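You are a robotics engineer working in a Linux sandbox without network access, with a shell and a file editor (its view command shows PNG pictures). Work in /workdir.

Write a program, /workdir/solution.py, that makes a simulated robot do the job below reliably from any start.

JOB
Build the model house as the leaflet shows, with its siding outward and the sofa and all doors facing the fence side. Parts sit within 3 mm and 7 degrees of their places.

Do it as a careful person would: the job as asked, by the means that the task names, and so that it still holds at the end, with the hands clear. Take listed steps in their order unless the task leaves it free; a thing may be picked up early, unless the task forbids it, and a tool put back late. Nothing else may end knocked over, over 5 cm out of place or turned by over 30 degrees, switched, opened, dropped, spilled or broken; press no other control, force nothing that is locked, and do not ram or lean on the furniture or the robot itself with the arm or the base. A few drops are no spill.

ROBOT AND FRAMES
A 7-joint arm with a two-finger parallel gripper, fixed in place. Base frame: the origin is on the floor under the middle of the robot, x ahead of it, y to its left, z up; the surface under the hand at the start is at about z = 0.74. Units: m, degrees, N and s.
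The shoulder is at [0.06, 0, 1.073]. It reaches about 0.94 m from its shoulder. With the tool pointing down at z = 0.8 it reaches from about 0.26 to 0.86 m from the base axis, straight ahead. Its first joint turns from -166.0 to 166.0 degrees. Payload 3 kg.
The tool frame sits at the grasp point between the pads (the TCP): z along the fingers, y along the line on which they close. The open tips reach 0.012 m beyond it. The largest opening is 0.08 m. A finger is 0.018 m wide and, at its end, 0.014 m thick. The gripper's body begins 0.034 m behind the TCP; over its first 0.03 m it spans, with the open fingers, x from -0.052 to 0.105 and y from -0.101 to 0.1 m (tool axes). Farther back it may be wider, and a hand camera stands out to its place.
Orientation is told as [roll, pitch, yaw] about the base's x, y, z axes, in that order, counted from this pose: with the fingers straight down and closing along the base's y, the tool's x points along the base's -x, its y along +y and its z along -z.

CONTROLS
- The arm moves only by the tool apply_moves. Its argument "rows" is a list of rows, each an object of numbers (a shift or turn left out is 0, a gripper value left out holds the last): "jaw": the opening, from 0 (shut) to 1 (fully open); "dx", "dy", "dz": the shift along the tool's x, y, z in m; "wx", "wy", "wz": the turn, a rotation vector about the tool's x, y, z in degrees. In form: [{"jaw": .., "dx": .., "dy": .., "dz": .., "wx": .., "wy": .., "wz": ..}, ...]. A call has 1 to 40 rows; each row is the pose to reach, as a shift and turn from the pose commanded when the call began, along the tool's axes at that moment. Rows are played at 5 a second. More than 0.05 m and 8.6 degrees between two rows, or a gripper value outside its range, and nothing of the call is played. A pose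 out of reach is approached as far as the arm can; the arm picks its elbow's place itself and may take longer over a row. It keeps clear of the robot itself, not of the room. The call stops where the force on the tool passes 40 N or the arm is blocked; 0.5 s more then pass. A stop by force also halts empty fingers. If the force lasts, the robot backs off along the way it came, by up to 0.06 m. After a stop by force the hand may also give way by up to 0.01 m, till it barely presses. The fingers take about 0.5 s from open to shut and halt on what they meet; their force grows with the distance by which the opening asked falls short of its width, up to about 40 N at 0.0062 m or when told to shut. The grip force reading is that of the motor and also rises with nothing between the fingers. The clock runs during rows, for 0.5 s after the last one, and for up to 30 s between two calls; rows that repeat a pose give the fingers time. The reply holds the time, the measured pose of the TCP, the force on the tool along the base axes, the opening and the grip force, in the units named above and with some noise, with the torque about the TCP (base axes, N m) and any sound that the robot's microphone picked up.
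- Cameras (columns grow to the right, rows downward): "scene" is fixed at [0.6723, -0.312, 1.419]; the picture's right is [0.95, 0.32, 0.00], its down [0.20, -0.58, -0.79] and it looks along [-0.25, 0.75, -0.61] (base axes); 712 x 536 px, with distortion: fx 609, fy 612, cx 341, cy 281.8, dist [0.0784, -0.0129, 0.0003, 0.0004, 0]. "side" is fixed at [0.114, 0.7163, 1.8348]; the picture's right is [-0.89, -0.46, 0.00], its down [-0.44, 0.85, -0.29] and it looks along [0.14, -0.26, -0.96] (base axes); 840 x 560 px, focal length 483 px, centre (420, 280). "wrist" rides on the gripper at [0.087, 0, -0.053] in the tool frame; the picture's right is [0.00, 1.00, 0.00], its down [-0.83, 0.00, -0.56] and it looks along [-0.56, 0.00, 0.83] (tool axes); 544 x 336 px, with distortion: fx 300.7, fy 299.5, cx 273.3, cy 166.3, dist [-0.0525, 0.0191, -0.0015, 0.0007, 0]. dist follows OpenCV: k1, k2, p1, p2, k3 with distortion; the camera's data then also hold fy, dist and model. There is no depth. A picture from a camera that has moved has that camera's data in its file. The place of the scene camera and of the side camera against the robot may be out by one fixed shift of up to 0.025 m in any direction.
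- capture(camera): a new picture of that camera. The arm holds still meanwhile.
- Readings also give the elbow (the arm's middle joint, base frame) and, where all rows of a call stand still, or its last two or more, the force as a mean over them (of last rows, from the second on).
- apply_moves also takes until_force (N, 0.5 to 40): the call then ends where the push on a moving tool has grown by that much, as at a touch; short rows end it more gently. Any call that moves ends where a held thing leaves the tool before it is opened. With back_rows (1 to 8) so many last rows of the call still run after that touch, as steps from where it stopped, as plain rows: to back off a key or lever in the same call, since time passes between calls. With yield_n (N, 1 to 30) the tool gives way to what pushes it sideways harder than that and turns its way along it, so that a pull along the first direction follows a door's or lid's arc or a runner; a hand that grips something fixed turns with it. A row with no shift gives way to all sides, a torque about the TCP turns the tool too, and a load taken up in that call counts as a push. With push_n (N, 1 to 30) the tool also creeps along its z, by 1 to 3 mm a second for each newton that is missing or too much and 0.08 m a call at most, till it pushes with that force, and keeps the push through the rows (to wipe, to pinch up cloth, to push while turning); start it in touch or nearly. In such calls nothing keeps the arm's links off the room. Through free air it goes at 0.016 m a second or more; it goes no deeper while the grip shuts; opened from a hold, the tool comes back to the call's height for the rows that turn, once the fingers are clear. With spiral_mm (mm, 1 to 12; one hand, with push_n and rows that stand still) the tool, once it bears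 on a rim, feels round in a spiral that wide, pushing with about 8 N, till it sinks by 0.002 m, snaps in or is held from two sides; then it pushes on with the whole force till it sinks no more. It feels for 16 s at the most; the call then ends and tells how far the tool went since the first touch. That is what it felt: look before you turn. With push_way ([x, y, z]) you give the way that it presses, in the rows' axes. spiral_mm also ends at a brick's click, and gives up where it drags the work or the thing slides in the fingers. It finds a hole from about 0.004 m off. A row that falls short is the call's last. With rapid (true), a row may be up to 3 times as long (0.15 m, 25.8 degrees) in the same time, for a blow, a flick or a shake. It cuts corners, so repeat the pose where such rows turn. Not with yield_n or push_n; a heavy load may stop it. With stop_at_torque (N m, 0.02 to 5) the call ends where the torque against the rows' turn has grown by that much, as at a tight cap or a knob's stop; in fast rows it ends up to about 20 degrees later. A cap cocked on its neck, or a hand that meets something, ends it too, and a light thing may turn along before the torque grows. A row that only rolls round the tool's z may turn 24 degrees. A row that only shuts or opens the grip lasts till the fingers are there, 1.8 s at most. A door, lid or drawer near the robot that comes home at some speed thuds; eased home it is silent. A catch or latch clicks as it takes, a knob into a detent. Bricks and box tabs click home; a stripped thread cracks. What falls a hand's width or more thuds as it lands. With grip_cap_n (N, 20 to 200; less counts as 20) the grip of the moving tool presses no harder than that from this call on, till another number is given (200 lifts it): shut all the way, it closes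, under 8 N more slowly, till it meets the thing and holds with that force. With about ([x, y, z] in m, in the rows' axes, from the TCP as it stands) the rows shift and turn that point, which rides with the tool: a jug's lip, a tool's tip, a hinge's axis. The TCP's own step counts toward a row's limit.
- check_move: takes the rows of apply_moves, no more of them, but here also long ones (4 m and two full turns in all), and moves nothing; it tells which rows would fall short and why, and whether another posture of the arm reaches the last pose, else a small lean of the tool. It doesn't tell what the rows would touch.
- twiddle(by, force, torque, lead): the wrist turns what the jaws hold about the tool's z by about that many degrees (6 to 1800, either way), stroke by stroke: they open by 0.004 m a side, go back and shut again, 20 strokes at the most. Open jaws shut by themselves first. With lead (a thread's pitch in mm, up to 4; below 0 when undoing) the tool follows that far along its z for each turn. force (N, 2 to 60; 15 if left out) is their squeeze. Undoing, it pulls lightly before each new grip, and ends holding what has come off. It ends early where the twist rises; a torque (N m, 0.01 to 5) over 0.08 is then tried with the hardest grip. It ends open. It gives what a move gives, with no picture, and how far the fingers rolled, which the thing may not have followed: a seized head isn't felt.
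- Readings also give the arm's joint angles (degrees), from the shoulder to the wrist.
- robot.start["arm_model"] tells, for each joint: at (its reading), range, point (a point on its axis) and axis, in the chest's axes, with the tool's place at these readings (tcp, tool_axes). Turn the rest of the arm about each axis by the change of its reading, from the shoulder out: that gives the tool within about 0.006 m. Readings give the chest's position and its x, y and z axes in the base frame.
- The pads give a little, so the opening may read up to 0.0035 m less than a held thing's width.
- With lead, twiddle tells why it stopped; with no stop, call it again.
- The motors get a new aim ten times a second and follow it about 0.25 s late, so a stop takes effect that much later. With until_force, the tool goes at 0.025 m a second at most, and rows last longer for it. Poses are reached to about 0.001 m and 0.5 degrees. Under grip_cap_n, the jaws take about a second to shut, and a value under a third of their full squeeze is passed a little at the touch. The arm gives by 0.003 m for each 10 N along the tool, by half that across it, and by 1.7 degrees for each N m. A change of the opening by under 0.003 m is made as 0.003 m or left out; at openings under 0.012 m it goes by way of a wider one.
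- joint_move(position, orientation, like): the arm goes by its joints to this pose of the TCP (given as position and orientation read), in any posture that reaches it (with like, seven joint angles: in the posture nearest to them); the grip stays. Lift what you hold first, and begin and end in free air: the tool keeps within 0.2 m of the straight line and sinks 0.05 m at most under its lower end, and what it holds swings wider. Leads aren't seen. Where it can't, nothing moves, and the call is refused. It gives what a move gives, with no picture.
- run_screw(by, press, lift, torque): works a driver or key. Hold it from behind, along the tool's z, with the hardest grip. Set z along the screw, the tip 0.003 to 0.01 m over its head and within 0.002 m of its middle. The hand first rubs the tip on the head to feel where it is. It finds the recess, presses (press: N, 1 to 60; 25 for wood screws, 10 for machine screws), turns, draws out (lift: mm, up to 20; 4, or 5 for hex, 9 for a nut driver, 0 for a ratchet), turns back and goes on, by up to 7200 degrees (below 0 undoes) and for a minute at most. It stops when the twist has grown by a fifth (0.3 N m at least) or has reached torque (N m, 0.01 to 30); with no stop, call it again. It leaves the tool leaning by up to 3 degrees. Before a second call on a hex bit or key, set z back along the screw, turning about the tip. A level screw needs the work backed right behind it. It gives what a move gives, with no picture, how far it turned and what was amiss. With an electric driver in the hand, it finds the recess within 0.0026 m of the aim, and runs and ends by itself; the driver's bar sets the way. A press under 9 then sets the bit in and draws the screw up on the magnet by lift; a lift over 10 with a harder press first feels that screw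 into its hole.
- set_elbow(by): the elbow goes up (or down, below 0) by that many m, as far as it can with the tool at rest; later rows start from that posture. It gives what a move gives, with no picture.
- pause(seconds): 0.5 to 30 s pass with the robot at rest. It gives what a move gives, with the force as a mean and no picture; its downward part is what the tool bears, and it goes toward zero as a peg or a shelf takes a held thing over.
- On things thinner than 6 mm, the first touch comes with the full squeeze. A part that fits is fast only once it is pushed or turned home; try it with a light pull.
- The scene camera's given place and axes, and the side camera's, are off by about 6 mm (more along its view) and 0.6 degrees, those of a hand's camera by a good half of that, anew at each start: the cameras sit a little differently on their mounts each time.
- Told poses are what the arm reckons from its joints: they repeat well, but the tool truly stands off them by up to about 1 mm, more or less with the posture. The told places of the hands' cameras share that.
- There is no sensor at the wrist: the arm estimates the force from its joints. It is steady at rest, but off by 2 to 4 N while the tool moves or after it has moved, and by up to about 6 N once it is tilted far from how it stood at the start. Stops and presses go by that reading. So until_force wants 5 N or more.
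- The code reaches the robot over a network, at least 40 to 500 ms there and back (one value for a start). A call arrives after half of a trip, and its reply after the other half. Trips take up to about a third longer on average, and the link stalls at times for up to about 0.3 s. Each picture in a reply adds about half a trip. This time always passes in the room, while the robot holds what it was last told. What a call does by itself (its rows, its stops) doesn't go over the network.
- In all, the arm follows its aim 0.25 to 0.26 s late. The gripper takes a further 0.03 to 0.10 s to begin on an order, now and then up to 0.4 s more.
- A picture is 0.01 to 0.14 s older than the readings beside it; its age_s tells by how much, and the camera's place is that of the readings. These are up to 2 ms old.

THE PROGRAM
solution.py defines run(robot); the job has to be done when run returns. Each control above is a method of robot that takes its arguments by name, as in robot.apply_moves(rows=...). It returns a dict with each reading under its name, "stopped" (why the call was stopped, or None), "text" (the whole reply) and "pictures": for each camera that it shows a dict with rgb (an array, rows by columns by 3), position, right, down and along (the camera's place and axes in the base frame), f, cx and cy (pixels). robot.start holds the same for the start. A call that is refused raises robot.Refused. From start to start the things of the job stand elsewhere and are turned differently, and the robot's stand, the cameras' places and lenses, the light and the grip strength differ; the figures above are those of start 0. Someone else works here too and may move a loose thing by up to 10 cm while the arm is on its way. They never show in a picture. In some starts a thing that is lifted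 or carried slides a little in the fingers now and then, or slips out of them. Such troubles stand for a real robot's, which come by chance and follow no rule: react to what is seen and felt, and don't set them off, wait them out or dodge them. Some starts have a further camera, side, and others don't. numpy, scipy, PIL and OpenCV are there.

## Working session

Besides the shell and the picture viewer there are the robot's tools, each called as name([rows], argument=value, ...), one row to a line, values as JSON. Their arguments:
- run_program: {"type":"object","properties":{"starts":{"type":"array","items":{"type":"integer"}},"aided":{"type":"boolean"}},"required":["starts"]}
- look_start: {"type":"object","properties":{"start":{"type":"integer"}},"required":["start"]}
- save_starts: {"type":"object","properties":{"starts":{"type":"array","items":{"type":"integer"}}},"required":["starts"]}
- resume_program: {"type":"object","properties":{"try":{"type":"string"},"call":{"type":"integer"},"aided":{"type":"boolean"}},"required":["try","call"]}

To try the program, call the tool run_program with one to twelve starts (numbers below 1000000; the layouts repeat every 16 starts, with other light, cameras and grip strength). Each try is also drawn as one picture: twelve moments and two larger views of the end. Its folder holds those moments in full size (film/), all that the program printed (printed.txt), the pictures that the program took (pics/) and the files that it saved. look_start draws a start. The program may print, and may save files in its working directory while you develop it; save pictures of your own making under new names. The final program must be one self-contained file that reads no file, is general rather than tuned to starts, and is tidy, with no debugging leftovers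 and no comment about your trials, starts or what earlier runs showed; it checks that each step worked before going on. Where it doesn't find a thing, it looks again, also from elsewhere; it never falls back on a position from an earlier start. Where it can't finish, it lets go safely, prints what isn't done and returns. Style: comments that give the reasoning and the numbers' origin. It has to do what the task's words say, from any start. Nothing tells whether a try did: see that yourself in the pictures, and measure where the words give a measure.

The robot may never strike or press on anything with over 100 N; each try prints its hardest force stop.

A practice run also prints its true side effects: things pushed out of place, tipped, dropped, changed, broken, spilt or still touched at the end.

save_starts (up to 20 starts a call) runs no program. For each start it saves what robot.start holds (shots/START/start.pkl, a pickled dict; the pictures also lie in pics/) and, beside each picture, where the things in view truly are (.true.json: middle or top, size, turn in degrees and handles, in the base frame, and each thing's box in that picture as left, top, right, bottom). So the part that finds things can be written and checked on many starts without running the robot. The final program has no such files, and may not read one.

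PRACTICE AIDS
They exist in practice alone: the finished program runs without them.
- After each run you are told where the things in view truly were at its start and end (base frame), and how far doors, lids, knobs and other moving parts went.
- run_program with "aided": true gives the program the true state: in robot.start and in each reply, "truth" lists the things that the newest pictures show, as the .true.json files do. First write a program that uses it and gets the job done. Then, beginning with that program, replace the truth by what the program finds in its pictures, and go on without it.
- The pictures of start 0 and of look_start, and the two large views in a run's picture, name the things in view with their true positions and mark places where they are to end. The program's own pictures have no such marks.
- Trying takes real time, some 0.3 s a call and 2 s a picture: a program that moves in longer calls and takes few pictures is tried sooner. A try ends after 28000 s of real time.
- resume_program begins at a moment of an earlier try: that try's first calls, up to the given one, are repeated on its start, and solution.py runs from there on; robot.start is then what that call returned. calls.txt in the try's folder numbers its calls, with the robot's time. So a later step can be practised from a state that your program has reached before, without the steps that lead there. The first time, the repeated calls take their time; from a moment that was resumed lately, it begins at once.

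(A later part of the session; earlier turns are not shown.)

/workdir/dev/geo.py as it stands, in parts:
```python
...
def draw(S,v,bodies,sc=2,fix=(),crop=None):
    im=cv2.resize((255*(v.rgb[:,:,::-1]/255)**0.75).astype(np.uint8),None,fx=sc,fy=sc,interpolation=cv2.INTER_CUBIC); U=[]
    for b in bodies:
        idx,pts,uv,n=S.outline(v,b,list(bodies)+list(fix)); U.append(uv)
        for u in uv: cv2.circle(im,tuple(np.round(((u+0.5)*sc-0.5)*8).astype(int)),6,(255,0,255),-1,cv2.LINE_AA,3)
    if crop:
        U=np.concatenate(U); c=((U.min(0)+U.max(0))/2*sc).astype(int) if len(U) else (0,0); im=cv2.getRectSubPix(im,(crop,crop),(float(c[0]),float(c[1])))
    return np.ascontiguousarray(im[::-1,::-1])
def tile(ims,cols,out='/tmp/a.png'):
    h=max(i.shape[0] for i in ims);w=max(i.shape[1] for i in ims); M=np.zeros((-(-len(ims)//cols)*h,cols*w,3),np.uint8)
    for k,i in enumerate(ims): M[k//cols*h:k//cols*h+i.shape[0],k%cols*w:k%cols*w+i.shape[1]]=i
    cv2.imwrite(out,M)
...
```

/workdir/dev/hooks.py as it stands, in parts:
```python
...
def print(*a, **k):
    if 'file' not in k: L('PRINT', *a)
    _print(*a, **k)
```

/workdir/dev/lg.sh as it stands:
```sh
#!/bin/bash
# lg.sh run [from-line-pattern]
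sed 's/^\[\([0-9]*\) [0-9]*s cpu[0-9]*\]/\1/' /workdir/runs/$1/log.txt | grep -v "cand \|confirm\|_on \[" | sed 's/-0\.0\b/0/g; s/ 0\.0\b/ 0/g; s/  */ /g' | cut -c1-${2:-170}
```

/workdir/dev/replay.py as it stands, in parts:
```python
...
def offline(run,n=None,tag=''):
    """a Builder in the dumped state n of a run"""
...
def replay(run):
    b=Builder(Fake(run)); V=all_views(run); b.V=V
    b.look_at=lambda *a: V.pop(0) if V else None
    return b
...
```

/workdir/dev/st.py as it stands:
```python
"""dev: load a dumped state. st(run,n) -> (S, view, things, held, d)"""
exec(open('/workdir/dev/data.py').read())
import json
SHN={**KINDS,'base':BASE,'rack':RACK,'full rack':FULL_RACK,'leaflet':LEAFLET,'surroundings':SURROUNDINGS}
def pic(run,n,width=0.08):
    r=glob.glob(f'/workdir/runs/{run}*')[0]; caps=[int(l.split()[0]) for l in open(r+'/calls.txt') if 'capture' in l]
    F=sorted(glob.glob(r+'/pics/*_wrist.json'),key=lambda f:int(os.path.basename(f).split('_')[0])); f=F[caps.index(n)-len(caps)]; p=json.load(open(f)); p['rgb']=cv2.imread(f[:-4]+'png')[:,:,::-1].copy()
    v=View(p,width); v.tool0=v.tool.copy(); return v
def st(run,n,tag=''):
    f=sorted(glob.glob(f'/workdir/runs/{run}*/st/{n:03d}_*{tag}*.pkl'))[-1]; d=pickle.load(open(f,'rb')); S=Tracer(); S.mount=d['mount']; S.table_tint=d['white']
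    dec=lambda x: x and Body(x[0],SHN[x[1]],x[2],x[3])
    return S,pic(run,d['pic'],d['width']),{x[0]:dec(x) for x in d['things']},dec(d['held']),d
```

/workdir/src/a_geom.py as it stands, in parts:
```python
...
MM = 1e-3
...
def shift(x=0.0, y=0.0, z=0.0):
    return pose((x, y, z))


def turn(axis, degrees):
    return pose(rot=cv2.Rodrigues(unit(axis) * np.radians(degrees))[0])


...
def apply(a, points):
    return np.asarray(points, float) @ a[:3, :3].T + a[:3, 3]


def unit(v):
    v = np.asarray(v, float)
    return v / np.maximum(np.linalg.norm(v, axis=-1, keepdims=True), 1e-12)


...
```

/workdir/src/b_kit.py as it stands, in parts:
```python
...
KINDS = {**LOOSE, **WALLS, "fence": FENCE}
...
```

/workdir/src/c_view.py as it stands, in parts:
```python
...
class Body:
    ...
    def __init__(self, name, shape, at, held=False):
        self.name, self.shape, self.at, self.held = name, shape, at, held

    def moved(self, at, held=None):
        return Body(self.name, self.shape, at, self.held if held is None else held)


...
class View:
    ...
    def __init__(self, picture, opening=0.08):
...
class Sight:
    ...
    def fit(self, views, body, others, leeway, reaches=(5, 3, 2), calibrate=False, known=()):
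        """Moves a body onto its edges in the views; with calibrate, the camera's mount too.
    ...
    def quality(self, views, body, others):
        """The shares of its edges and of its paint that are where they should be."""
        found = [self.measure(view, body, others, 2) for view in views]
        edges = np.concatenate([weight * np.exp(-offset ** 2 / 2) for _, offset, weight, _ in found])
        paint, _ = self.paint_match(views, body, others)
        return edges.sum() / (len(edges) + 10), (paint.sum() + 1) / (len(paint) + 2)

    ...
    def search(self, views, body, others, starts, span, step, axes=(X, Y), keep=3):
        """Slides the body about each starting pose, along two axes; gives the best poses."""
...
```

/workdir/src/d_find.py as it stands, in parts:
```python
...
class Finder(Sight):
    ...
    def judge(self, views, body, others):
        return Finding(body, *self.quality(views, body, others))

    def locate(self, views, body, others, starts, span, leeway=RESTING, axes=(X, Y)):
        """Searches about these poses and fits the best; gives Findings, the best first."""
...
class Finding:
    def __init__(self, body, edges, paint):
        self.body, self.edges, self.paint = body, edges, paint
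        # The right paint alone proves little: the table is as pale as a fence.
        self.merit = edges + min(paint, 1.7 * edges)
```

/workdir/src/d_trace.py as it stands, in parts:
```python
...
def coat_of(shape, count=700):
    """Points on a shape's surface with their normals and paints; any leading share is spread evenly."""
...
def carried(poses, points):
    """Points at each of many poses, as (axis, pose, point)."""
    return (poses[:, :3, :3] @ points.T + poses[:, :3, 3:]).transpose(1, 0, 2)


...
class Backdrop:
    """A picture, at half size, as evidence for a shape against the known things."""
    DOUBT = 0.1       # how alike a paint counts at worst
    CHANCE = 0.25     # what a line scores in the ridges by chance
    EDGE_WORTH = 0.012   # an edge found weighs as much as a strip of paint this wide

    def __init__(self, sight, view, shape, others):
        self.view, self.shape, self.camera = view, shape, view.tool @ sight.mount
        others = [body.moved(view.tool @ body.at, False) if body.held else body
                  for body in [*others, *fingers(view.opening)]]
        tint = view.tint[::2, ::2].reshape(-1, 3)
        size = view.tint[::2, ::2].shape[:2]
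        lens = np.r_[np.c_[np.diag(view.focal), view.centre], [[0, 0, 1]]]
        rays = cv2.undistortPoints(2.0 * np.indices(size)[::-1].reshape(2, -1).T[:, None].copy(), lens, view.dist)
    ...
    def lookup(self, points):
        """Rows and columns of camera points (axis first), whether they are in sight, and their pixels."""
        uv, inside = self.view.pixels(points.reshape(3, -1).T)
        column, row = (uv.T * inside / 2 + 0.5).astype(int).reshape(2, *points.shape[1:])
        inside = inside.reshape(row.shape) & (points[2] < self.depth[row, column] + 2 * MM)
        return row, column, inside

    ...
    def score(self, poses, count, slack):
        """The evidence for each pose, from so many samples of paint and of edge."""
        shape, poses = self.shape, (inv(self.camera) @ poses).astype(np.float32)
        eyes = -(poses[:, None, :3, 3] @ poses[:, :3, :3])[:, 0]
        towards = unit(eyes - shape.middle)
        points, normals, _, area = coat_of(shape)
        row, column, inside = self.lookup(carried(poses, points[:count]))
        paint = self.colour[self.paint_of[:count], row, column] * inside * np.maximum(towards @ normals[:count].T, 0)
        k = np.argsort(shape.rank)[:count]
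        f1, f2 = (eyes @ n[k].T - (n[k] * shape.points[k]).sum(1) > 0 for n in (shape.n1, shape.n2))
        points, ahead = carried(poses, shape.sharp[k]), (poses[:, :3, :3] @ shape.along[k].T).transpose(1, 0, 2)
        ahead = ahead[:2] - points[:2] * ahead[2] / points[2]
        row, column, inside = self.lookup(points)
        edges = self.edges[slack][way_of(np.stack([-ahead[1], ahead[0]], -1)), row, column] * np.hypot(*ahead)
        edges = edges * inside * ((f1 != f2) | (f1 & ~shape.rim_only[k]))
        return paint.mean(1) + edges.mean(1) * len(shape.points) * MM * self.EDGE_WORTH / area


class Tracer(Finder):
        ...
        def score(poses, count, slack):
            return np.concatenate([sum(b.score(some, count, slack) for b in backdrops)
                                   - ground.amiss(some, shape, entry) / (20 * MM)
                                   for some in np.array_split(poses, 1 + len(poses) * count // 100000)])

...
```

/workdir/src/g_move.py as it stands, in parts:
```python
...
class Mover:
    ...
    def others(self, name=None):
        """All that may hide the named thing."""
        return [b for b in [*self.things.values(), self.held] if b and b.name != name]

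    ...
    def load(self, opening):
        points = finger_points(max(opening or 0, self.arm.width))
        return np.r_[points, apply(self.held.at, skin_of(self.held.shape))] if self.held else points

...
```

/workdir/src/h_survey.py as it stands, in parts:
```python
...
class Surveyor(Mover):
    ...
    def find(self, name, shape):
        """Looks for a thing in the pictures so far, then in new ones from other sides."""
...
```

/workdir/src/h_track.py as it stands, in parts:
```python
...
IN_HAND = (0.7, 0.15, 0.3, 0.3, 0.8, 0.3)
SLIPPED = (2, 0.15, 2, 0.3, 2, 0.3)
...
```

```bash
cd /workdir && sed -i 's/grep -v "cand /grep -v "taken\\|cand /' dev/lg.sh; sh dev/lg.sh 018_start0 190 | grep -A16 "TAKE garage roof" | head -24; echo; sh dev/lg.sh 018_start3 190 | sed -n '/TAKE doghouse/,/TAKE chimney/p' | grep -v see_stand | sed 's/| slid.*vs truth/vt/; s/ yaw.*tilt/ t/' | head -50
```

```text
155 TAKE garage roof c0.8 w72 a160 at [0. 0. 9.] lean -0 j7 14 up [0. 0. 1.]
157 see_part e0.90 p0.86 0.2 0.2 -0.3 0 0 0 vs truth [ 1.2 -0.8 -0.2] yaw 0.3 tilt 0
159 push10 STOP at-end [ 0.8 0.5 13.1] F [-0.9 0.5 0.1]
161 PRINT garage roof: the fingers met something
169 see_stand base e0.92 p0.81 0 0.5 -0.6 -0.1 0.1 -0.1
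169 see_stand rack e0.00 p0.50 0 0 0 0 0 0
169 trace garage roof ['3.59 e0.83 p0.86', '3.59 e0.83 p0.86', '3.39 e0.83 p0.83', '2.23 e0.45 p0.84'] [0.65 0.355 0.748] up [0.01 0.01 1. ] vs truth [ 1. -0.8 -0.2] yaw -0.2 tilt 0
178 trace garage roof ['3.35 e0.77 p0.86', '3.35 e0.77 p0.86', '3.08 e0.77 p0.82', '1.77 e0.35 p0.79'] [0.65 0.355 0.748] up [ 0.02 -0.01 1. ] vs truth [ 0.6 -0.5 0.1] yaw -0.2 tilt 0
178 TAKE garage roof c0.8 w72 a160 at [ 0. 0. 11.] lean -0 j7 8 up [ 0. -0. 1.]
180 see_part e0.87 p0.86 0.3 0.2 -0.2 0 0 0.4 vs truth [ 0.6 -0.3 -0.2] yaw 0.2 tilt 0
182 push10 ok at-end [-0. -0.4 0.3] F [-2.3 0.9 -0.3]
187 see_held e0.57 p0.79 0.2 0 0 0 -0.2 0 | slid e0.57 p0.78 0.3 0 -0.3 0 -1.0 0.1 vs truth [ 0.3 -0.3 -1.5] yaw 0.3 tilt 0
187 see_stand base e0.91 p0.86 0 -0.4 1.0 0.1 0 0.1
189 push5 ok at-end [ 0.6 -0.4 0.3] F [-0.9 0.8 -1.3]
190 push5 STOP at-end [-0.1 -0.1 3.1] F [-1.9 0.6 -1.6]
193 see_stand base e0.89 p0.90 -0.2 0.1 -0.2 0 0 0
193 PLACED garage roof e0.85 p0.75 -0.3 0 0.4 -0.3 -0.1 -0.4 vs truth [ 1. 0.6 -0.7] yaw 0.4 tilt 0
193 TAKE house roof c1.2 w12 a224 at [-8. 0. 54.] lean -0 j7 -95 up [0. 0. 1.]
195 see_part e0.69 p0.79 -0.3 -0.4 1.2 -0.2 0.1 -0.2 vs truth [ 0.2 -0.7 0.7] yaw -0.6 tilt 0
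197 push10 ok at-end [-0.3 0.3 0.4] F [-0.8 0.8 -1.8]
202 see_held e0.50 p0.70 0.1 -0.1 -0.4 0.1 -0.6 0.1 | slid e0.61 p0.70 0.4 0 -1.0 0.1 -0.2 0 vs truth [ 1.1 -0.7 1. ] yaw -0.1 tilt 0
202 see_stand base e0.85 p0.50 0.1 0.1 -0.4 0 -0.1 -0.1
204 push5 ok at-end [-0.1 0.5 -0.1] F [-0.8 2.7 -4. ]
205 push5 STOP at-end [0. 0.6 5.1] F [-1.2 1.8 -3.6]

197 TAKE doghouse c1.0 w28 a256 at [ 0. 0. 19.] lean -0 j7 -69 up [0. 0. 1.]
199 see_part e0.83 p0.83 -0.1 -0.3 -0.2 0 0 0.1 vs truth [ 0.2 0.8 -1. ] t 0
201 push10 ok at-end [-0.2 0.1 -0.7] F [ 0.1 0.4 -0.3]
206 see_held e0.70 p0.51 0.3 0 0 0 -0.1 0 vt [ 0.4 -0.5 -0.9] t 0
208 push5 ok at-end [-0.3 0.5 -0.2] F [-0.2 1.2 -0.2]
209 push5 STOP at-end [-0.2 0.6 7.5] F [0.4 2. 0.2]
210 see_held e0.80 p0.49 0.1 0 0 0 0 0 vt [ 9.8 -9. 9.9] t 0
212 push5 STOP at-end [ 0.1 -0.3 6.3] F [ 0.9 2.6 -0.3]
213 see_held e0.49 p0.82 0.2 0 -0.1 0 0.2 0 vt [10.2 -9.8 8.7] t 8
215 push5 STOP at-end [-0.2 -0.2 6.1] F [ 1.4 2.9 -1.5]
216 see_held e0.51 p0.81 0.1 0 -0.1 0 0.2 0 vt [ 9.9 -10.4 7.7] t 8
218 push5 STOP at-end [-0.2 -0.2 6.3] F [ 0.1 2.2 -1.2]
219 see_held e0.49 p0.78 0.1 0 -0.1 0 0.1 0 vt [ 9.9 -10.6 7.9] t 7
221 push5 STOP at-end [-0.4 0.3 6.4] F [ 1.1 3.2 -0.8]
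222 see_held e0.48 p0.76 -0.1 0 -0.1 0 0.1 0 vt [ 9.8 -10.3 8.8] t 7
224 push5 STOP at-end [-0.2 -0.2 6.4] F [-1.6 2. 5.4]
225 see_held e0.39 p0.80 0.1 0 -0.1 0 0.1 0 vt [ 9.9 -9.6 7.9] t 7
227 push5 STOP at-end [-0.5 -0.3 6.4] F [ 0.1 3.6 -0.6]
228 see_held e0.30 p0.81 0 0 0 0 0 0 vt [ 9.7 -9.6 8.8] t 7
228 PRINT doghouse: it doesn't go in
228 TO None [ 500. -270.] up [0. 0. 1.] lean -0
230 see_held e0.28 p0.82 -0.1 0 -0.1 0 0 0 vt [0.3 0. 0.1] t 8
232 push5 ok at-end [ 0.8 0.2 -0.6] F [-0.8 2. -0.9]
233 push5 STOP at-end [-0. 0.2 3.2] F [-0.1 2.4 -0.3]
236 PLACED doghouse e0.87 p0.69 0.3 0.4 -0.9 0.3 -0.7 -0.1 vs truth [ 0.3 -0.4 -1.4] t 0
236 TAKE doghouse c0.9 w28 a256 at [ 0. 0. 19.] lean -0 j7 2 up [0. 0. 1.]
238 see_part e0.82 p0.70 -0.7 0.3 -0.3 0 0 -0.1 vs truth [-0.4 -0.5 -0.8] t 0
240 push10 ok at-end [-0.7 0.2 -0.1] F [ 2.4 3.1 -0.4]
245 see_held e0.72 p0.52 -0.1 -0.1 0 0.1 -0.1 -0.1 vt [ 8.8 -9.8 10.2] t 0
247 push5 STOP at-end [ 0.3 -0.5 6. ] F [-1.4 2.4 -0.3]
248 see_held e0.45 p0.83 0.1 0 -0.1 0 0.2 0 vt [ 10.1 -10.9 7.2] t 9
250 push5 STOP at-end [ 0.2 -0.6 6.2] F [-1.7 2.4 -2.5]
251 see_held e0.47 p0.80 0 0 -0.1 0 0.2 0 vt [ 10.4 -10. 7.5] t 8
253 push5 STOP at-end [-0.1 0.2 5.9] F [-1.6 2.3 -2.5]
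254 see_held e0.47 p0.81 0.1 0 -0.1 0 0.3 0 vt [ 10. -10.1 7.4] t 8
256 push5 STOP at-end [-0.2 -0.4 6. ] F [-0.1 3. -3.2]
257 see_held e0.34 p0.80 0.1 0 -0.1 0 0.3 0 vt [ 11.4 -11.5 9. ] t 8
259 push5 STOP at-end [ 0.2 -0. 6.1] F [ 0.4 4.7 -1.7]
260 see_held e0.10 p0.79 0 0 -0.1 0 0.1 0 vt [ 9.7 -9.7 8.3] t 20
262 push5 STOP at-end [-0. 0.3 7.8] F [-0.8 3.3 -0.8]
263 see_held e0.19 p0.85 -0.1 0 0 0 0 0 vt [ 8.2 -8.1 10.4] t 11
265 push5 STOP at-end [ 0.3 -0.5 8.1] F [-0.3 4. -1. ]
266 see_held e0.20 p0.82 0 0 0 0 0 0 vt [ 8.4 -9. 10.4] t 11
266 PRINT doghouse: it doesn't go in
266 TO None [ 500. -270.] up [0. 0. 1.] lean -0
268 see_held e0.41 p0.85 0.1 0 0 0 0 0 vt [12.2 0.3 10.6] t 11
270 push5 STOP at-end [-0.6 -0.2 9.7] F [-0.1 2.6 -0.7]
271 see_held e0.26 p0.86 0 0 0 0 0 0 vt [ 0.2 0.2 -0.6] t 11
274 push5 STOP at-end [-0. 0.3 2.3] F [-0.9 2.5 0.3]
277 PLACED doghouse e0.86 p0.72 0.5 0.5 -0.9 0.3 -0.4 0 vs truth [ 0.7 -0.2 -1.4] t 0
```

```bash
cd /workdir && sed -n '/^15[5-9] /p' runs/018_start0/calls.log | cut -c1-260; python - <<'E'
exec(open('/workdir/dev/replay.py').read())
ims=[]
for n in (206,210,213,228):
    S,v,th,h,d=st('018_start3',n,'held'); print(n,[t for t in d['truth'] if 'dog' in t['name']], apply(d['at']@h.at,h.shape.middle))
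    ims.append(draw(S,v,[h],sc=3,crop=400))
S,v,th,h,d=st('018_start0',157,'part'); ims.append(draw(S,v,[th['garage roof']],sc=1))
tile(ims,5)
E
grep -n "^2[01][0-9] " runs/018_start3/log.txt | head -0; grep "^\[210\|^\[213" runs/018_start3/log.txt | cut -c1-250
```

```text
156 apply_moves {} 16 [0.6269, 0.4279, 0.8168] [-0.3, 0.1, 23.1] [0.5, 0.6, -1.7] 0.0798 0.1 [35.3, 47.0, 2.3, 86.5, -2.6, 46.7, 15.5] None
158 apply_moves {} 1 [0.6257, 0.4281, 0.8003] [0.2, -0.1, 23.3] [-1.2, 0.4, -0.8] 0.0798 0.1 [35.0, 48.5, 2.6, 86.6, -2.4, 44.9, 15.1] None
159 apply_moves {'until_force': 10} 11 [0.627, 0.4287, 0.7694] [-0.4, -0.1, 23.1] [-0.9, 0.5, 0.1] 0.0798 0.5 [35.4, 52.4, 2.1, 84.6, -2.9, 43.1, 15.7] stopped in row 10: the force on the tool changed by as much as was asked; the commanded pose now lies on the
206 [{'name': 'model doghouse', 'centre': [0.387, 0.367, 0.808], 'size': [0.022, 0.028, 0.03], 'yaw': -46.0, 'tilt': 0, 'foot_top_z': [0.793, 0.823]}] [0.387 0.368 0.807]
210 [{'name': 'model doghouse', 'centre': [0.386, 0.367, 0.775], 'size': [0.022, 0.028, 0.03], 'yaw': -46.0, 'tilt': 0, 'foot_top_z': [0.76, 0.79]}] [0.395 0.359 0.785]
213 [{'name': 'model doghouse', 'centre': [0.377, 0.376, 0.775], 'size': [0.022, 0.028, 0.03], 'yaw': -46.0, 'tilt': 8, 'foot_top_z': [0.759, 0.792]}] [0.387 0.367 0.784]
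228 [{'name': 'model doghouse', 'centre': [0.377, 0.376, 0.775], 'size': [0.022, 0.028, 0.03], 'yaw': -46.0, 'tilt': 7, 'foot_top_z': [0.759, 0.792]}] [0.386 0.367 0.784]
[210 398s cpu53]   see_held e0.80 p0.49 0.1 -0.0 -0.0 0.0 0.0 -0.0 | slid e0.71 p0.81 -12.0 0.0 -10.8 0.0 -8.1 0.0 SLID vs truth [ 9.8 -9.   9.9] yaw 0.4 tilt 0
[210 398s cpu53]   see_stand base e0.86 p0.69 0.1 0.1 0.1 -0.0 -0.1 -0.0
[213 401s cpu54]   see_held e0.49 p0.82 0.2 -0.0 -0.1 -0.0 0.2 -0.0 | slid e0.56 p0.82 1.1 -0.0 -0.6 -0.0 0.4 -0.0  vs truth [10.2 -9.8  8.7] yaw 0.5 tilt 8
[213 401s cpu54]   see_stand base e0.86 p0.87 -0.2 0.1 -0.2 -0.1 -0.1 0.1
```

View /tmp/a.png

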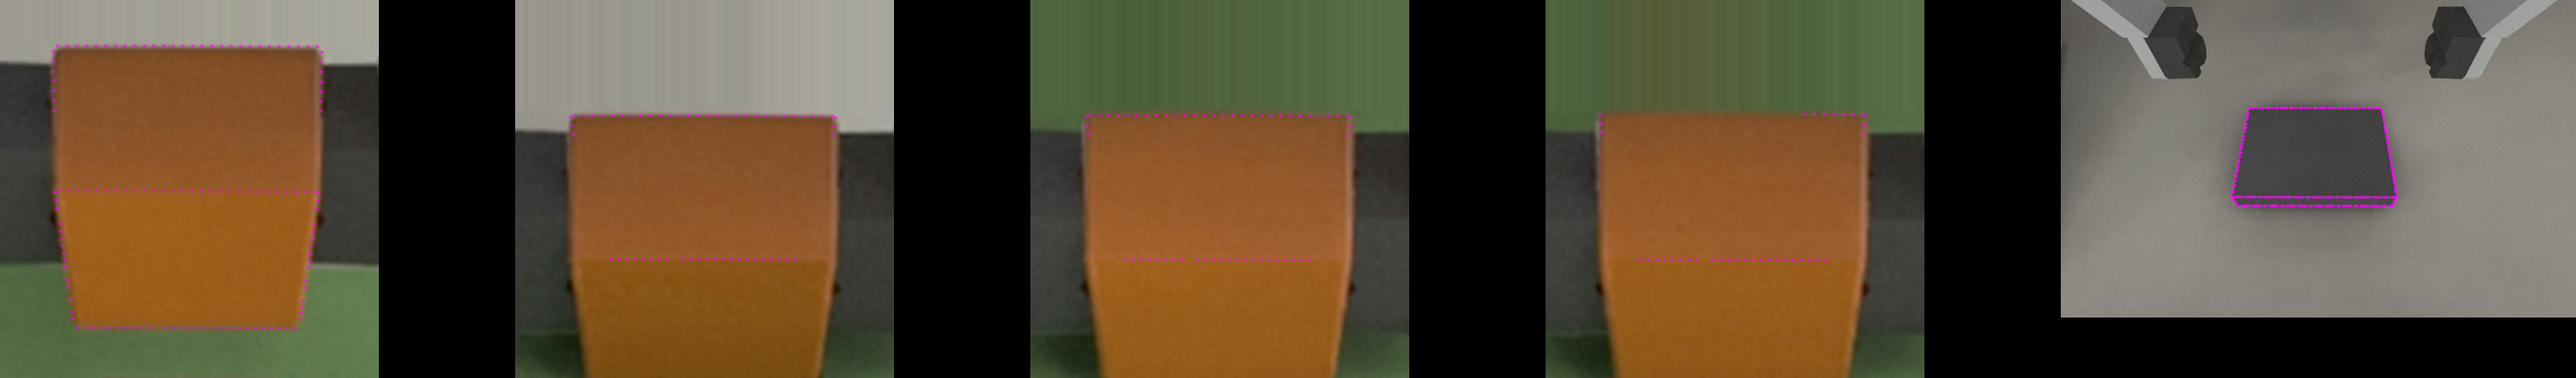

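```bash
cd /workdir && grep -H SLID runs/01[4-8]*/log.txt | sed 's/runs.//; s/.log.txt//; s/ cpu[0-9]*//; s/-0\.0\b/0/g; s/ 0\.0\b/ 0/g; s/  */ /g' | cut -c1-190; sh dev/lg.sh 018_start6 190 | tac | sed -n '1,/PLACED chimney e.*/p' | head -0;  sh dev/lg.sh 018_start6 170 | awk '/TAKE fence/{c++} c>=1' | grep -v "see_stand" | sed 's/| slid.*vs truth/vt/; s/ yaw.*tilt/ t/' | sed -n '20,75p'
```

```text
014_start10:[40 101s] see_held e0.64 p0.48 0.2 0 0.1 0 0 0 | slid e0.64 p0.48 0.3 0 0 0 0 0 SLID vs truth [ 0.9 1. -0.2] yaw 0.5 tilt 0
014_start10:[44 106s] see_held e0.59 p0.52 0.1 0 0 0 0 0 | slid e0.65 p0.51 -0.9 0 1.0 0 11.0 0 SLID vs truth [ 1.2 1. -0.2] yaw 0.6 tilt 0
014_start10:[48 112s] see_held e0.59 p0.56 0.1 0 0 0 0 0 | slid e0.71 p0.55 -0.5 0 0.5 0 11.4 0 SLID vs truth [1.2 1.6 0. ] yaw 0.5 tilt 0
014_start10:[50 116s] see_held e0.58 p0.51 -0.1 0 -0.2 0 0.1 0 | slid e0.62 p0.58 1.4 0 -3.2 0 -12.0 0 SLID vs truth [ 1.3 0.9 -0.1] yaw 0.4 tilt 1
014_start10:[61 132s] see_held e0.62 p0.49 -0.5 -0.1 0.1 0 -0.3 0 | slid e0.64 p0.49 1.4 0 -1.1 0.1 -1.1 0 SLID vs truth [ 0.7 1.5 -0.8] yaw 0 tilt 0
014_start10:[75 157s] see_held e0.84 p0.70 -0.1 0 -0.1 -0.1 0.1 0.1 | slid e0.86 p0.70 -0.7 0 0.4 -0.1 0.7 0.1 SLID vs truth [ 0.2 1.3 -0.4] yaw -0.3 tilt 0
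014_start10:[89 182s] see_held e0.75 p0.71 -0.3 -0.1 -0.1 -0.1 0.5 0.1 | slid e0.75 p0.72 -1.2 0 -3.4 -0.1 -4.1 0 SLID vs truth [ 0.8 0.6 -0.2] yaw 0.2 tilt 0
014_start10:[103 207s] see_held e0.75 p0.57 -0.1 0 0 -0.1 0.1 0 | slid e0.78 p0.55 -0.7 0 0.4 -0.1 0.9 -0.1 SLID vs truth [ 0.7 0.9 -0.8] yaw 0.4 tilt 4
014_start10:[118 240s] see_held e0.80 p0.75 0.3 0 0 0 0.1 -0.1 | slid e0.84 p0.75 -0.8 -0.2 2.4 -0.2 0.7 -0.1 SLID vs truth [ 0.5 1.3 -0.4] yaw 0.5 tilt 4
014_start10:[133 274s] see_held e0.66 p0.61 -0.1 0.1 -0.4 0.2 -0.3 -0.1 | slid e0.65 p0.61 0 0 -0.6 0.1 -0.6 0 SLID vs truth [0.3 2. 0.6] yaw 0.4 tilt 0
014_start10:[147 298s] see_held e0.70 p0.85 -0.3 0 -0.1 0.1 0.6 -0.1 | slid e0.70 p0.85 -0.3 0 -0.1 0.1 0.6 -0.1 SLID vs truth [0.2 1. 0.4] yaw 0.4 tilt 0
014_start10:[161 325s] see_held e0.50 p0.67 -0.3 0 0 -0.1 0 0.1 | slid e0.35 p0.70 -0.8 0 2.0 0 5.1 0 SLID vs truth [ 0.4 1.5 -0.6] yaw 0.5 tilt 0
014_start10:[176 353s] see_held e0.80 p0.83 0.3 0 -1.2 0 -0.3 0 | slid e0.83 p0.83 0.3 0 -1.4 0 -0.2 0 SLID vs truth [0.7 1.8 1.5] yaw 0.3 tilt 0
014_start10:[180 362s] see_held e0.81 p0.84 0.1 0 -0.2 -0.1 0 0 | slid e0.81 p0.84 0.1 0 -0.3 -0.1 0 0 SLID vs truth [0.8 1.1 2. ] yaw 0.2 tilt 0
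014_start10:[185 373s] see_held e0.84 p0.84 0 0 0 0 0 0 | slid e0.84 p0.84 0 0 0 0 0 0 SLID vs truth [0.8 1.7 1.9] yaw -0.3 tilt 0
014_start10:[190 385s] see_held e0.83 p0.84 0 0 0 0 0 0 | slid e0.83 p0.84 0 0 0 0 0 0 SLID vs truth [0.5 1.8 1.8] yaw -0.3 tilt 0
014_start10:[195 396s] see_held e0.83 p0.84 0 0 0 0 -0.1 0 | slid e0.83 p0.84 0 0 0 0 -0.2 0 SLID vs truth [0.2 1.8 1.8] yaw 0.2 tilt 0
014_start10:[200 407s] see_held e0.81 p0.84 0 0 0 0 -0.1 0 | slid e0.81 p0.84 0 0 0 0 -0.1 0 SLID vs truth [-0. 1.3 1.8] yaw -0.3 tilt 0
014_start10:[205 419s] see_held e0.82 p0.84 0 0 0 0 0 0 | slid e0.82 p0.84 0 0 0 0 0 0 SLID vs truth [0.7 1.4 1.8] yaw 0.3 tilt 0
014_start4:[42 101s] see_held e0.72 p0.49 -0.2 0 -0.3 0 -0.1 0 | slid e0.75 p0.52 -3.9 0 2.4 0 8.5 0 SLID vs truth [1.8 0.2 0.1] yaw 0 tilt 0
014_start4:[46 106s] see_held e0.74 p0.58 0.1 0 -0.1 0 -0.1 0 | slid e0.74 p0.54 -5.0 0 2.4 0 0.3 0 SLID vs truth [ 1.5 0.1 -0.2] yaw 0 tilt 0
014_start4:[50 111s] see_held e0.73 p0.56 0.1 0 -0.1 0 -0.1 0 | slid e0.73 p0.54 -5.1 0 2.4 0 0.4 0 SLID vs truth [ 1. 0.6 -0.1] yaw 0.4 tilt 1
014_start4:[52 118s] see_held e0.74 p0.50 0.2 0 -0.2 0 0 0 | slid e0.72 p0.50 -2.9 0 2.4 0 3.1 0 SLID vs truth [1.2 0.5 0.1] yaw -0.3 tilt 0
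014_start4:[63 138s] see_held e0.68 p0.57 -0.2 -0.1 -0.5 0 -0.2 0 | slid e0.53 p0.67 -9.5 0 4.7 -0.1 12.0 0 SLID vs truth [ 1.4 1. -1.1] yaw 0 tilt 0
014_start4:[77 162s] see_held e0.86 p0.70 0.2 0 0 0 0.4 0 | slid e0.86 p0.70 -0.2 0 0.7 0 0.7 0 SLID vs truth [ 0.8 0.6 -0.3] yaw 0.2 tilt 0
014_start4:[91 186s] see_held e0.68 p0.69 0.5 0 0.2 -0.1 0.3 0 | slid e0.68 p0.73 -0.8 -0.1 3.7 -0.1 2.3 0 SLID vs truth [1.1 0. 0.1] yaw -0.4 tilt 0
017_start1:[171 374s] see_held e0.41 p0.68 -0.4 0 0.8 0 0 -0.2 | slid e0.72 p0.70 0.8 -0.1 2.5 -0.1 -1.5 -0.1 SLID vs truth [0.4 0.2 2.4] yaw 0.5 tilt 1
017_start1:[244 551s] see_held e0.45 p0.57 1.4 0 -0.2 0 -1.6 -0.3 | slid e0.79 p0.72 2.3 -0.1 1.8 0.4 1.0 0.3 SLID vs truth [-1.1 0.5 0.3] yaw 0.9 tilt 1
017_start2:[188 419s] see_held e0.59 p0.69 0.5 0.1 -0.5 0 -0.5 0 | slid e0.77 p0.72 -0.2 0.3 1.5 1.0 -0.4 0.2 SLID vs truth [ 1.1 -0.4 -1.6] yaw 0 tilt 0
017_start7:[111 232s] see_held e0.54 p0.65 1.0 0 0.2 0.1 -0.1 0 | slid e0.75 p0.69 1.0 0 4.6 0 -1.2 0 SLID vs truth [-1.1 0.5 -0.5] yaw -0.4 tilt 4
018_start3:[210 398s] see_held e0.80 p0.49 0.1 0 0 0 0 0 | slid e0.71 p0.81 -12.0 0 -10.8 0 -8.1 0 SLID vs truth [ 9.8 -9. 9.9] yaw 0.4 tilt 0
018_start3:[230 421s] see_held e0.28 p0.82 -0.1 0 -0.1 0 0 0 | slid e0.68 p0.81 13.3 0 9.1 0 5.2 0 SLID vs truth [0.3 0. 0.1] yaw -0.3 tilt 8
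018_start3:[245 442s] see_held e0.72 p0.52 -0.1 -0.1 0 0.1 -0.1 -0.1 | slid e0.62 p0.80 -12.4 0 -10.6 0 -8.5 0 SLID vs truth [ 8.8 -9.8 10.2] yaw -0.4 tilt 0
018_start3:[257 454s] see_held e0.34 p0.80 0.1 0 -0.1 0 0.3 0 | slid e0.42 p0.79 -3.8 0 1.0 0 -12.3 0 SLID vs truth [ 11.4 -11.5 9. ] yaw -0.5 tilt 8
018_start3:[260 458s] see_held e0.10 p0.79 0 0 -0.1 0 0.1 0 | slid e0.62 p0.79 6.9 0 -3.5 0 9.2 0 SLID vs truth [ 9.7 -9.7 8.3] yaw 0.2 tilt 20
018_start3:[271 473s] see_held e0.26 p0.86 0 0 0 0 0 0 | slid e0.61 p0.88 11.1 0 10.8 0 10.9 0 SLID vs truth [ 0.2 0.2 -0.6] yaw -0.3 tilt 11
018_start5:[183 390s] see_held e0.59 p0.68 0.5 -0.1 -0.4 -0.2 -0.6 0.1 | slid e0.79 p0.69 0 0.3 1.6 1.1 -0.5 0 SLID vs truth [ 0.9 0.6 -0.8] yaw -0.3 tilt 0
018_start6:[216 439s] see_held e0.71 p0.32 0.1 0 -0.1 0 0.3 0 | slid e0.73 p0.49 -10.0 0 -13.1 0 12.0 0 SLID vs truth [ 0.9 9.3 11.9] yaw -0.4 tilt 0
018_start6:[236 466s] see_held e0.65 p0.59 0.2 0 0 0 0 0 | slid e0.81 p0.72 7.2 -0.1 14.3 0 -13.3 0 SLID vs truth [ 1.2 -1. 0.1] yaw -0.2 tilt 13
018_start6:[255 496s] see_held e0.73 p0.35 0.2 0 -0.1 0 0.2 0 | slid e0.75 p0.52 -9.9 0 -13.0 0 12.0 0 SLID vs truth [ 0.2 9.7 11.9] yaw -0.5 tilt 0
018_start6:[275 522s] see_held e0.58 p0.66 0.2 0 -0.1 0 0.1 0 | slid e0.83 p0.77 7.8 0 14.2 0 -12.2 0 SLID vs truth [ 0.6 -1.4 -0.6] yaw -0.2 tilt 12
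018_start6:[351 689s] see_held e0.18 p0.61 0 0 0 0 0 0 | slid e0.60 p0.67 7.0 0.1 -5.7 0 5.5 0.1 SLID vs truth [-0.3 -6.1 -1.7] yaw -0.6 tilt 0
018_start6:[403 795s] see_held e0.38 p0.35 1.0 0.1 0.4 0 -0.6 0.1 | slid e0.50 p0.60 -3.9 -0.1 1.0 0 1.0 -0.1 SLID vs truth [ 0.2 -2.8 -0.1] yaw -0.2 tilt 0
351 see_held e0.18 p0.61 0 0 0 0 0 0 vt [-0.3 -6.1 -1.7] t 0
353 push5 ok at-end [0.6 0. 0.1] F [2.5 1.8 1.6]
354 push5 STOP at-end [ 0.4 -0.2 7. ] F [3.2 1.8 0.7]
355 see_held e0.55 p0.50 -0.4 0.1 -0.2 0 0.3 0.1 vt [-0.2 -6.7 -2.1] t 7
356 push10 STOP at-end [ 0.2 -0.4 5.8] F [2.8 1.8 1.4]
359 push5 STOP at-end [-0.2 -0.8 5.7] F [2.1 1.6 2.8]
360 see_held e0.63 p0.49 0 0 0 -0.1 0.1 0 vt [ 0. -6.3 -2.5] t 8
361 push10 STOP at-end [-0.1 -0.7 5.5] F [2.1 1.7 2.7]
364 push5 STOP at-end [0.2 0.2 5.8] F [2.2 1.8 2.2]
365 see_held e0.67 p0.43 0 0 0 0 0 0 vt [-0.5 -7.1 -2.4] t 8
366 push10 STOP at-end [0.5 0.1 5.5] F [2.3 1.8 2.1]
369 push5 STOP at-end [0.7 0.4 5.4] F [1.9 1.3 2.5]
370 see_held e0.60 p0.44 0 0 0 -0.1 0 0 vt [-0. -6.4 -2.7] t 8
371 push10 STOP at-end [0.7 0.2 5.5] F [2.4 1.6 1.8]
374 push5 STOP at-end [-0.4 0.1 5.7] F [1.7 2.4 1.6]
375 see_held e0.61 p0.45 0 0 0 -0.1 0.1 0 vt [ 0.3 -7.1 -2.6] t 8
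376 push10 STOP at-end [-0.3 0.1 5.6] F [2.1 2.4 1.6]
379 push5 STOP at-end [-0. 0.3 5.7] F [2.3 1.9 2. ]
380 see_held e0.62 p0.44 -0.1 0 -0.1 -0.1 0.2 0 vt [-0.4 -6.8 -3.4] t 9
381 push10 STOP at-end [-0. 0.1 5.7] F [2.4 1.7 1.8]
384 push5 STOP at-end [ 0.3 -0.2 5.7] F [1.6 1.4 1.8]
385 see_held e0.62 p0.48 0 0 -0.1 0 0.2 0.1 vt [-0.2 -6.4 -3.4] t 9
386 push10 STOP at-end [ 0.2 -0.1 5.7] F [2.3 1.8 2. ]
386 PRINT left fence: it doesn't go in
386 TO rack [ 0. -68.] up [0. 0. 1.] lean -20
388 see_held e0.52 p0.73 0 -0.1 0 0 -0.1 -0.1 vt [ 0.9 -5.4 -2.9] t 9
390 push5 ok at-end [-0.2 -0.7 -0.4] F [2.5 2.7 1.2]
391 push5 STOP at-end [-0.1 -0.1 2.8] F [1.7 2.3 1.7]
394 PLACED fence 1 e0.71 p0.77 0.1 0 0.7 -0.6 -0.6 0.1 vs truth [-0.1 -7.8 -0.1] t 0
394 TAKE fence 1 c7.6 w4 a105 at [38. 0. 28.] lean -20 j7 -61 up [ 0. -0. 1.]
396 see_part e0.71 p0.76 -2.0 0 -0.1 -0.6 -0.3 0.1 vs truth [-0.1 -5.9 -0.9] t 0
398 push10 ok at-end [ 0.3 -0. -0.1] F [2.8 2.3 2.1]
401 TO base [-122. -88.] up [0. 0. 1.] lean -20
403 see_held e0.38 p0.35 1.0 0.1 0.4 0 -0.6 0.1 vt [ 0.2 -2.8 -0.1] t 0
405 push5 ok at-end [ 0.4 -0. 0.2] F [1.5 1.9 1.1]
406 push5 STOP at-end [-0.1 0.3 3.6] F [0.5 1.3 2.5]
409 PLACED fence 1 e0.61 p0.56 -0.1 -0.7 -0.3 -2.0 -1.2 -0.1 vs truth [ 0.4 -3.9 -5.9] t 8
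417 PLACED wall 3 e0.73 p0.70 -0.1 0.2 0.2 0.6 0 0 vs truth [ 1. -0.1 -0.8] t 0
417 PLACED wall 1 e0.84 p0.74 -0.1 -0.1 0.6 0 -0.6 -0.2 vs truth [ 0.5 -0.7 -0.2] t 0
417 PLACED wall 4 e0.79 p0.78 -0.5 0.6 -0.6 -0.1 0.3 0.2 vs truth [ 1. 0.3 -1.4] t 0
417 PLACED garage e0.69 p0.67 -0.3 0 -0.4 -0.1 0.1 -0.3 vs truth [ 0.6 -0.6 -1.2] t 0
417 PLACED garage roof e0.74 p0.58 0 0.2 1.0 -0.3 0.6 -0.7 vs truth [ 1.4 -0.4 -0.3] t 0
417 PLACED house roof e0.79 p0.76 -0.1 0.3 0.7 0.4 0 -0.1 vs truth [ 1.2 -0.7 0.2] t 0
417 PLACED pool e0.85 p0.80 0.5 0.6 -0.1 -0.2 0.8 0.8 vs truth [ 0.7 -0.3 -1. ] t 0
417 PLACED doghouse e0.85 p0.51 0 0 0 0.1 -0.6 0.6 vs truth [ 0.3 -0.5 -0.8] t 0
417 PLACED chimney e0.79 p0.48 0 -0.2 -0.4 -0.5 0.3 0.3 vs truth [ 1. -0.4 -0.5] t 0
417 PLACED fence 2 e0.76 p0.49 0.2 -1.0 -0.1 -1.7 -0.2 0.3 vs truth [ 1.2 -0.3 -0.9] t 0
417 NOT PLACED fence 1 e0.62 p0.58 3.5 0.1 2.1 0.2 -2.7 -0.2 vs truth [ 1.2 -1.3 -3.6] t 8
426 trace fence 1 ['3.14 e0.74 p0.54', '3.13 e0.74 p0.54', '2.75 e0.67 p0.62'] [0.647 0.161 0.775] up [ 0.13 -0. 0.99] vs truth [ 1. -0.8 -0.5] t 8
435 trace fence 1 ['3.55 e0.73 p0.51', '3.55 e0.73 p0.51', '3.02 e0.62 p0.62'] [0.647 0.161 0.774] up [ 0.13 -0.02 0.99] vs truth [ 0.8 -0.7 -0.7] t 8
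435 TAKE fence 1 c9.4 w4 a105 at [-38. 0. 28.] lean 28 j7 55 up [ 0.13 -0.02 0.99]
438 see_part e0.86 p0.82 0.2 0.1 0 0 0 0 vs truth [ 0.8 -0.6 -0.6] t 8
440 push10 ok at-end [-0.2 0.5 0.2] F [2.1 2.8 0.7]
443 TO base [-122. -88.] up [0. 0. 1.] lean 20
445 see_held e0.66 p0.83 0 -0.3 0.1 -0.5 0.2 0.1 vt [ 0.1 -0.7 -0.9] t 0
447 push5 ok at-end [-0.5 0.8 -0.1] F [2.8 1. 0.3]
```

```bash
cd /workdir && PYTHONPATH=. python - <<'E'
from dev.ed import *
sub('src/d_trace.py','''        towards = unit(eyes - shape.middle)
        points, normals, _, area = coat_of(shape)
        row, column, inside = self.lookup(carried(poses, points[:count]))
        paint = self.colour[self.paint_of[:count], row, column] * inside * np.maximum(towards @ normals[:count].T, 0)
''','''        points, normals, _, area = coat_of(shape)
        facing = np.maximum(eyes @ normals[:count].T - (normals * points).sum(1)[:count], 0)
        points = carried(poses, points[:count])
        row, column, inside = self.lookup(points)
        # Each sample counts by the pixels that it stands for.
        paint = self.colour[self.paint_of[:count], row, column] * inside * facing * self.USUAL ** 2 / points[2] ** 3
''')
sub('src/d_trace.py','''        edges = edges * inside * ((f1 != f2) | (f1 & ~shape.rim_only[k]))
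''','''        edges = edges * inside * ((f1 != f2) | (f1 & ~shape.rim_only[k])) * self.USUAL / points[2]
''')
sub('src/d_trace.py','''    EDGE_WORTH = 0.012   # an edge found weighs as much as a strip of paint this wide
''','''    USUAL = 0.3       # the distance from which a picture counts as one
    EDGE_WORTH = 0.012   # an edge found weighs as much as a strip of paint this wide
''')
sub('src/c_view.py','''        return edges.sum() / (len(edges) + 10), (paint.sum() + 1) / (len(paint) + 2)''','''        return edges.sum() / (len(edges) + 10), (paint.sum() + 1) / (len(paint) + 2), (edges - 0.3).sum()''')
sub('src/c_view.py','''"""The shares of its edges and of its paint that are where they should be."""''','''"""The shares of its edges and of its paint that are where they should be,
        and how many more of its edge samples are found than chance would find."""''')
sub('src/d_find.py','''    def __init__(self, body, edges, paint):
        self.body, self.edges, self.paint = body, edges, paint
''','''    def __init__(self, body, edges, paint, support=0):
        self.body, self.edges, self.paint, self.support = body, edges, paint, support
''')
E
cat > /tmp/h.py <<'E'
exec(open('/workdir/dev/replay.py').read())
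import re,collections
cases=[]
for f in sorted(glob.glob('/workdir/runs/01[78]*/log.txt')):
    run=f.split('/')[-2]
    for l in open(f):
        m=re.search(r'^\[(\d+) .*see_held e(\S+) .*vs truth \[(.*)\] yaw (\S+) tilt (\d+)',l)
        if m and 'SLID' not in l and np.abs(np.array(m[3].split(),float)).max()<1.6 and float(m[2])>0.5 and int(m[5]) in (0,4): cases.append((run,int(m[1])))
def A(S,v,held,others,b):
    stayed=S.judge([v],S.fit([v],held,others,IN_HAND,(4,2))[0],others)
    starts=[turn(Y,a)@held.at for a in np.arange(-12,13,3)]
    slid=max(S.locate([v],held,others,starts,14*MM,SLIPPED,(X,Z)),key=lambda f:f.support)
    return stayed,slid
def B(S,v,held,others,b):
    stayed=S.judge([v],S.fit([v],held,others,IN_HAND,(4,2))[0],others)
    bd=Backdrop(S,v,held.shape,others+[b.top]); line=np.arange(-14,14.1,1.4)*MM
    P=np.array([shift(x,0,z)@turn(Y,a)@held.at for a in np.arange(-12,12.1,2) for x in line for z in line])
    sc=np.concatenate([bd.score(v.tool@p,300,4) for p in np.array_split(P,20)])
    best=[]
    for at in P[np.argsort(-sc)[:300]]:
        if len(best)<5 and all(np.abs(apply(at,held.shape.hull)-apply(o,held.shape.hull)).max()>4*MM for o in best): best.append(at)
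    F=[S.judge([v],S.fit([v],held.moved(at),others,SLIPPED,(4,2))[0],others) for at in best]
    return stayed,max(F,key=lambda f:f.support)
rng=np.random.default_rng(0); R=[]
seen=collections.Counter()
for run,n in cases:
    b=offline(run,n,'held'); S=b.sight; held=b.held; kind=[k for k,s in KINDS.items() if s is held.shape][0]
    seen[kind]+=1
    if seen[kind]>(12 if kind=='fence' else 6): continue
    v=pic(run,b.d['pic'],b.d['width']); others=b.others(held.name)
    for k in range(2):
        p=np.eye(4) if k==0 else shift(rng.uniform(-6,6)*MM,0,rng.uniform(-9,3)*MM)@turn(Y,rng.uniform(-6,6))
        row=[kind,k,run,n]
        for M in (A,B):
            t0=time.time(); st_,sl=M(S,v,held.moved(p@held.at),others,b)
            err=lambda f:np.linalg.norm(apply(f.body.at,held.shape.hull)-apply(held.at,held.shape.hull),axis=1).max()/MM
            row+=[st_.support,sl.support,err(st_),err(sl),time.time()-t0]
        R.append(row)
pickle.dump(R,open('/tmp/R.pkl','wb'))
E
cat > /tmp/h2.py <<'E'
import pickle,numpy as np
R=pickle.load(open('/tmp/R.pkl','rb'))
for kind in sorted({r[0] for r in R}):
    for k in (0,1):
        a=np.array([r[4:] for r in R if r[0]==kind and r[1]==k]); out=[]
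        for o in (0,5):
            take=a[:,o+1]>1.25*np.maximum(a[:,o],0)+5; e=np.where(take,a[:,o+3],a[:,o+2]); out.append(' '.join('%.0f%s'%(x,'*' if t else '') for x,t in zip(e,take)))
        print('%-12s'%kind,k,' | '.join(out),'  %.1fs %.1fs'%(a[:,4].mean(),a[:,9].mean()))
E
time python /tmp/h.py && python /tmp/h2.py
```

```text
attic floor  0 0 0 0 0 0 0 | 0 0 0 0 0 0   0.5s 1.3s
attic floor  1 0* 0* 0* 0* 0* 0* | 0* 1* 0* 0* 0* 0*   0.3s 1.2s
chimney      0 0 | 0   0.2s 1.2s
chimney      1 1* | 4*   0.1s 1.2s
doghouse     0 0 0 0 0 0 0 | 0 0 0 0 0 0   0.3s 1.1s
doghouse     1 0* 18* 2* 18* 1* 18* | 1* 8* 1* 1* 1* 1*   0.1s 0.9s
door wall    0 0 0 0 0 0 0 | 0 0 0 0 0 0   0.4s 1.2s
door wall    1 2* 3* 8* 6 7 2* | 8 19* 12 6 7 10*   0.2s 1.2s
end wall     0 0 0 0 0 0 0 | 0 0 0 0 0 0   0.7s 1.2s
end wall     1 2* 1 1* 7 2 1* | 5* 1 5 7 2 5   0.3s 1.0s
fence        0 0 0 0 0 0 0 0 1 0 0 0 0 | 0 0 0 0 0 0 0 1 0 0 0 0   0.7s 1.3s
fence        1 1* 0* 1* 4 1 1* 6 2* 2* 9 12 0* | 29* 6 12 4 1 11* 6 22* 9 9 12 14   0.5s 1.1s
garage       0 0 0 0 0 0 0 | 0 0 0 0 0 0   0.7s 1.2s
garage       1 0 1* 1* 0* 0* 0* | 0 0* 1* 1* 10 0*   0.4s 1.1s
garage roof  0 0 0 0 0 0 0 | 0 0 0 0 0 0   0.4s 1.2s
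garage roof  1 2* 2* 1* 4* 1* 0* | 3* 3* 1* 0* 6* 0*   0.2s 1.0s
heater       0 0 0 0 0 0 0 | 0 0 0 0 0 0   0.3s 1.4s
heater       1 2* 16* 4* 6 6 6* | 2* 3* 4 6 6 5*   0.2s 1.1s
house roof   0 0 0 | 0 0   0.7s 1.3s
house roof   1 2* 1* | 1* 1*   0.2s 1.1s
pool         0 0 0 0 0 0 0 | 0 0 0 0 0 0   0.3s 1.4s
pool         1 0* 0* 0* 0* 0* 0* | 3* 7 0* 2* 9 0*   0.2s 1.1s
sofa         0 0 0 0 0 0 0 | 0 0 0 0 0 0   0.3s 1.3s
sofa         1 0* 1* 6 1* 3* 1 | 2* 2* 6 2* 2* 1   0.2s 1.1s
window wall  0 0 0 0 0 0 0 | 0 0 0 0 0 0   0.6s 1.2s
window wall  1 13* 7 2* 2* 5* 1* | 0* 7 7* 9 1* 3*   0.3s 1.1s
real	3m55.118s
user	4m22.757s
sys	0m1.511s
```

```bash
cd /workdir && sh dev/lg.sh 018_start6 200 | awk '$1>=327 && $1<=351' | grep -v "see_stand"; python - <<'E'
exec(open('/workdir/dev/replay.py').read())
ims=[]
for n,tag in ((344,'part'),(351,'held'),(403,'held'),(409,'placed')):
    try: S,v,th,h,d=st('018_start6',n,tag)
    except Exception as e: print(n,e); continue
    ims.append(draw(S,v,[h or th['fence 1']],sc=2,crop=500))
tile(ims,4)
E
```

```text
328 see_part e0.79 p0.83 -0.9 0.5 -0.2 -0.1 -0.1 -0.2 vs truth [ 1. 0. -0.7] yaw 0 tilt 0
330 push10 ok at-end [ 0.5 -0.3 0.2] F [2.2 1.6 2.5]
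336 see_held e0.74 p0.75 0 0 0.1 -0.1 0.1 0 | slid e0.74 p0.75 -0.1 0 0.2 -0.1 0.3 -0.1 vs truth [ 0.9 -0.3 0.1] yaw -0.6 tilt 1
338 push5 ok at-end [ 0.3 -0.2 0.1] F [1.7 0.6 1. ]
339 push5 STOP at-end [0.6 0.2 2.9] F [1.1 1.3 1.4]
342 PLACED fence 2 e0.80 p0.52 0 0.5 0.4 0.7 0.1 0 vs truth [ 0.5 -0.4 -0.4] yaw -0.5 tilt 0
342 TAKE fence 1 c7.8 w4 a105 at [38. 0. 28.] lean -20 j7 -56 up [ 0. -0. 1.]
344 see_part e0.67 p0.82 -1.8 0.4 0 -1.0 -0.4 -1.5 vs truth [ 0.5 3.7 -0.3] yaw 0.1 tilt 0
346 push10 ok at-end [ 0.3 -0. -0.1] F [2.5 1.8 2. ]
349 TO base [-122. -88.] up [0. 0. 1.] lean -20
351 see_held e0.18 p0.61 0 0 0 0 0 0 | slid e0.60 p0.67 7.0 0.1 -5.7 0 5.5 0.1 SLID vs truth [-0.3 -6.1 -1.7] yaw -0.6 tilt 0
```

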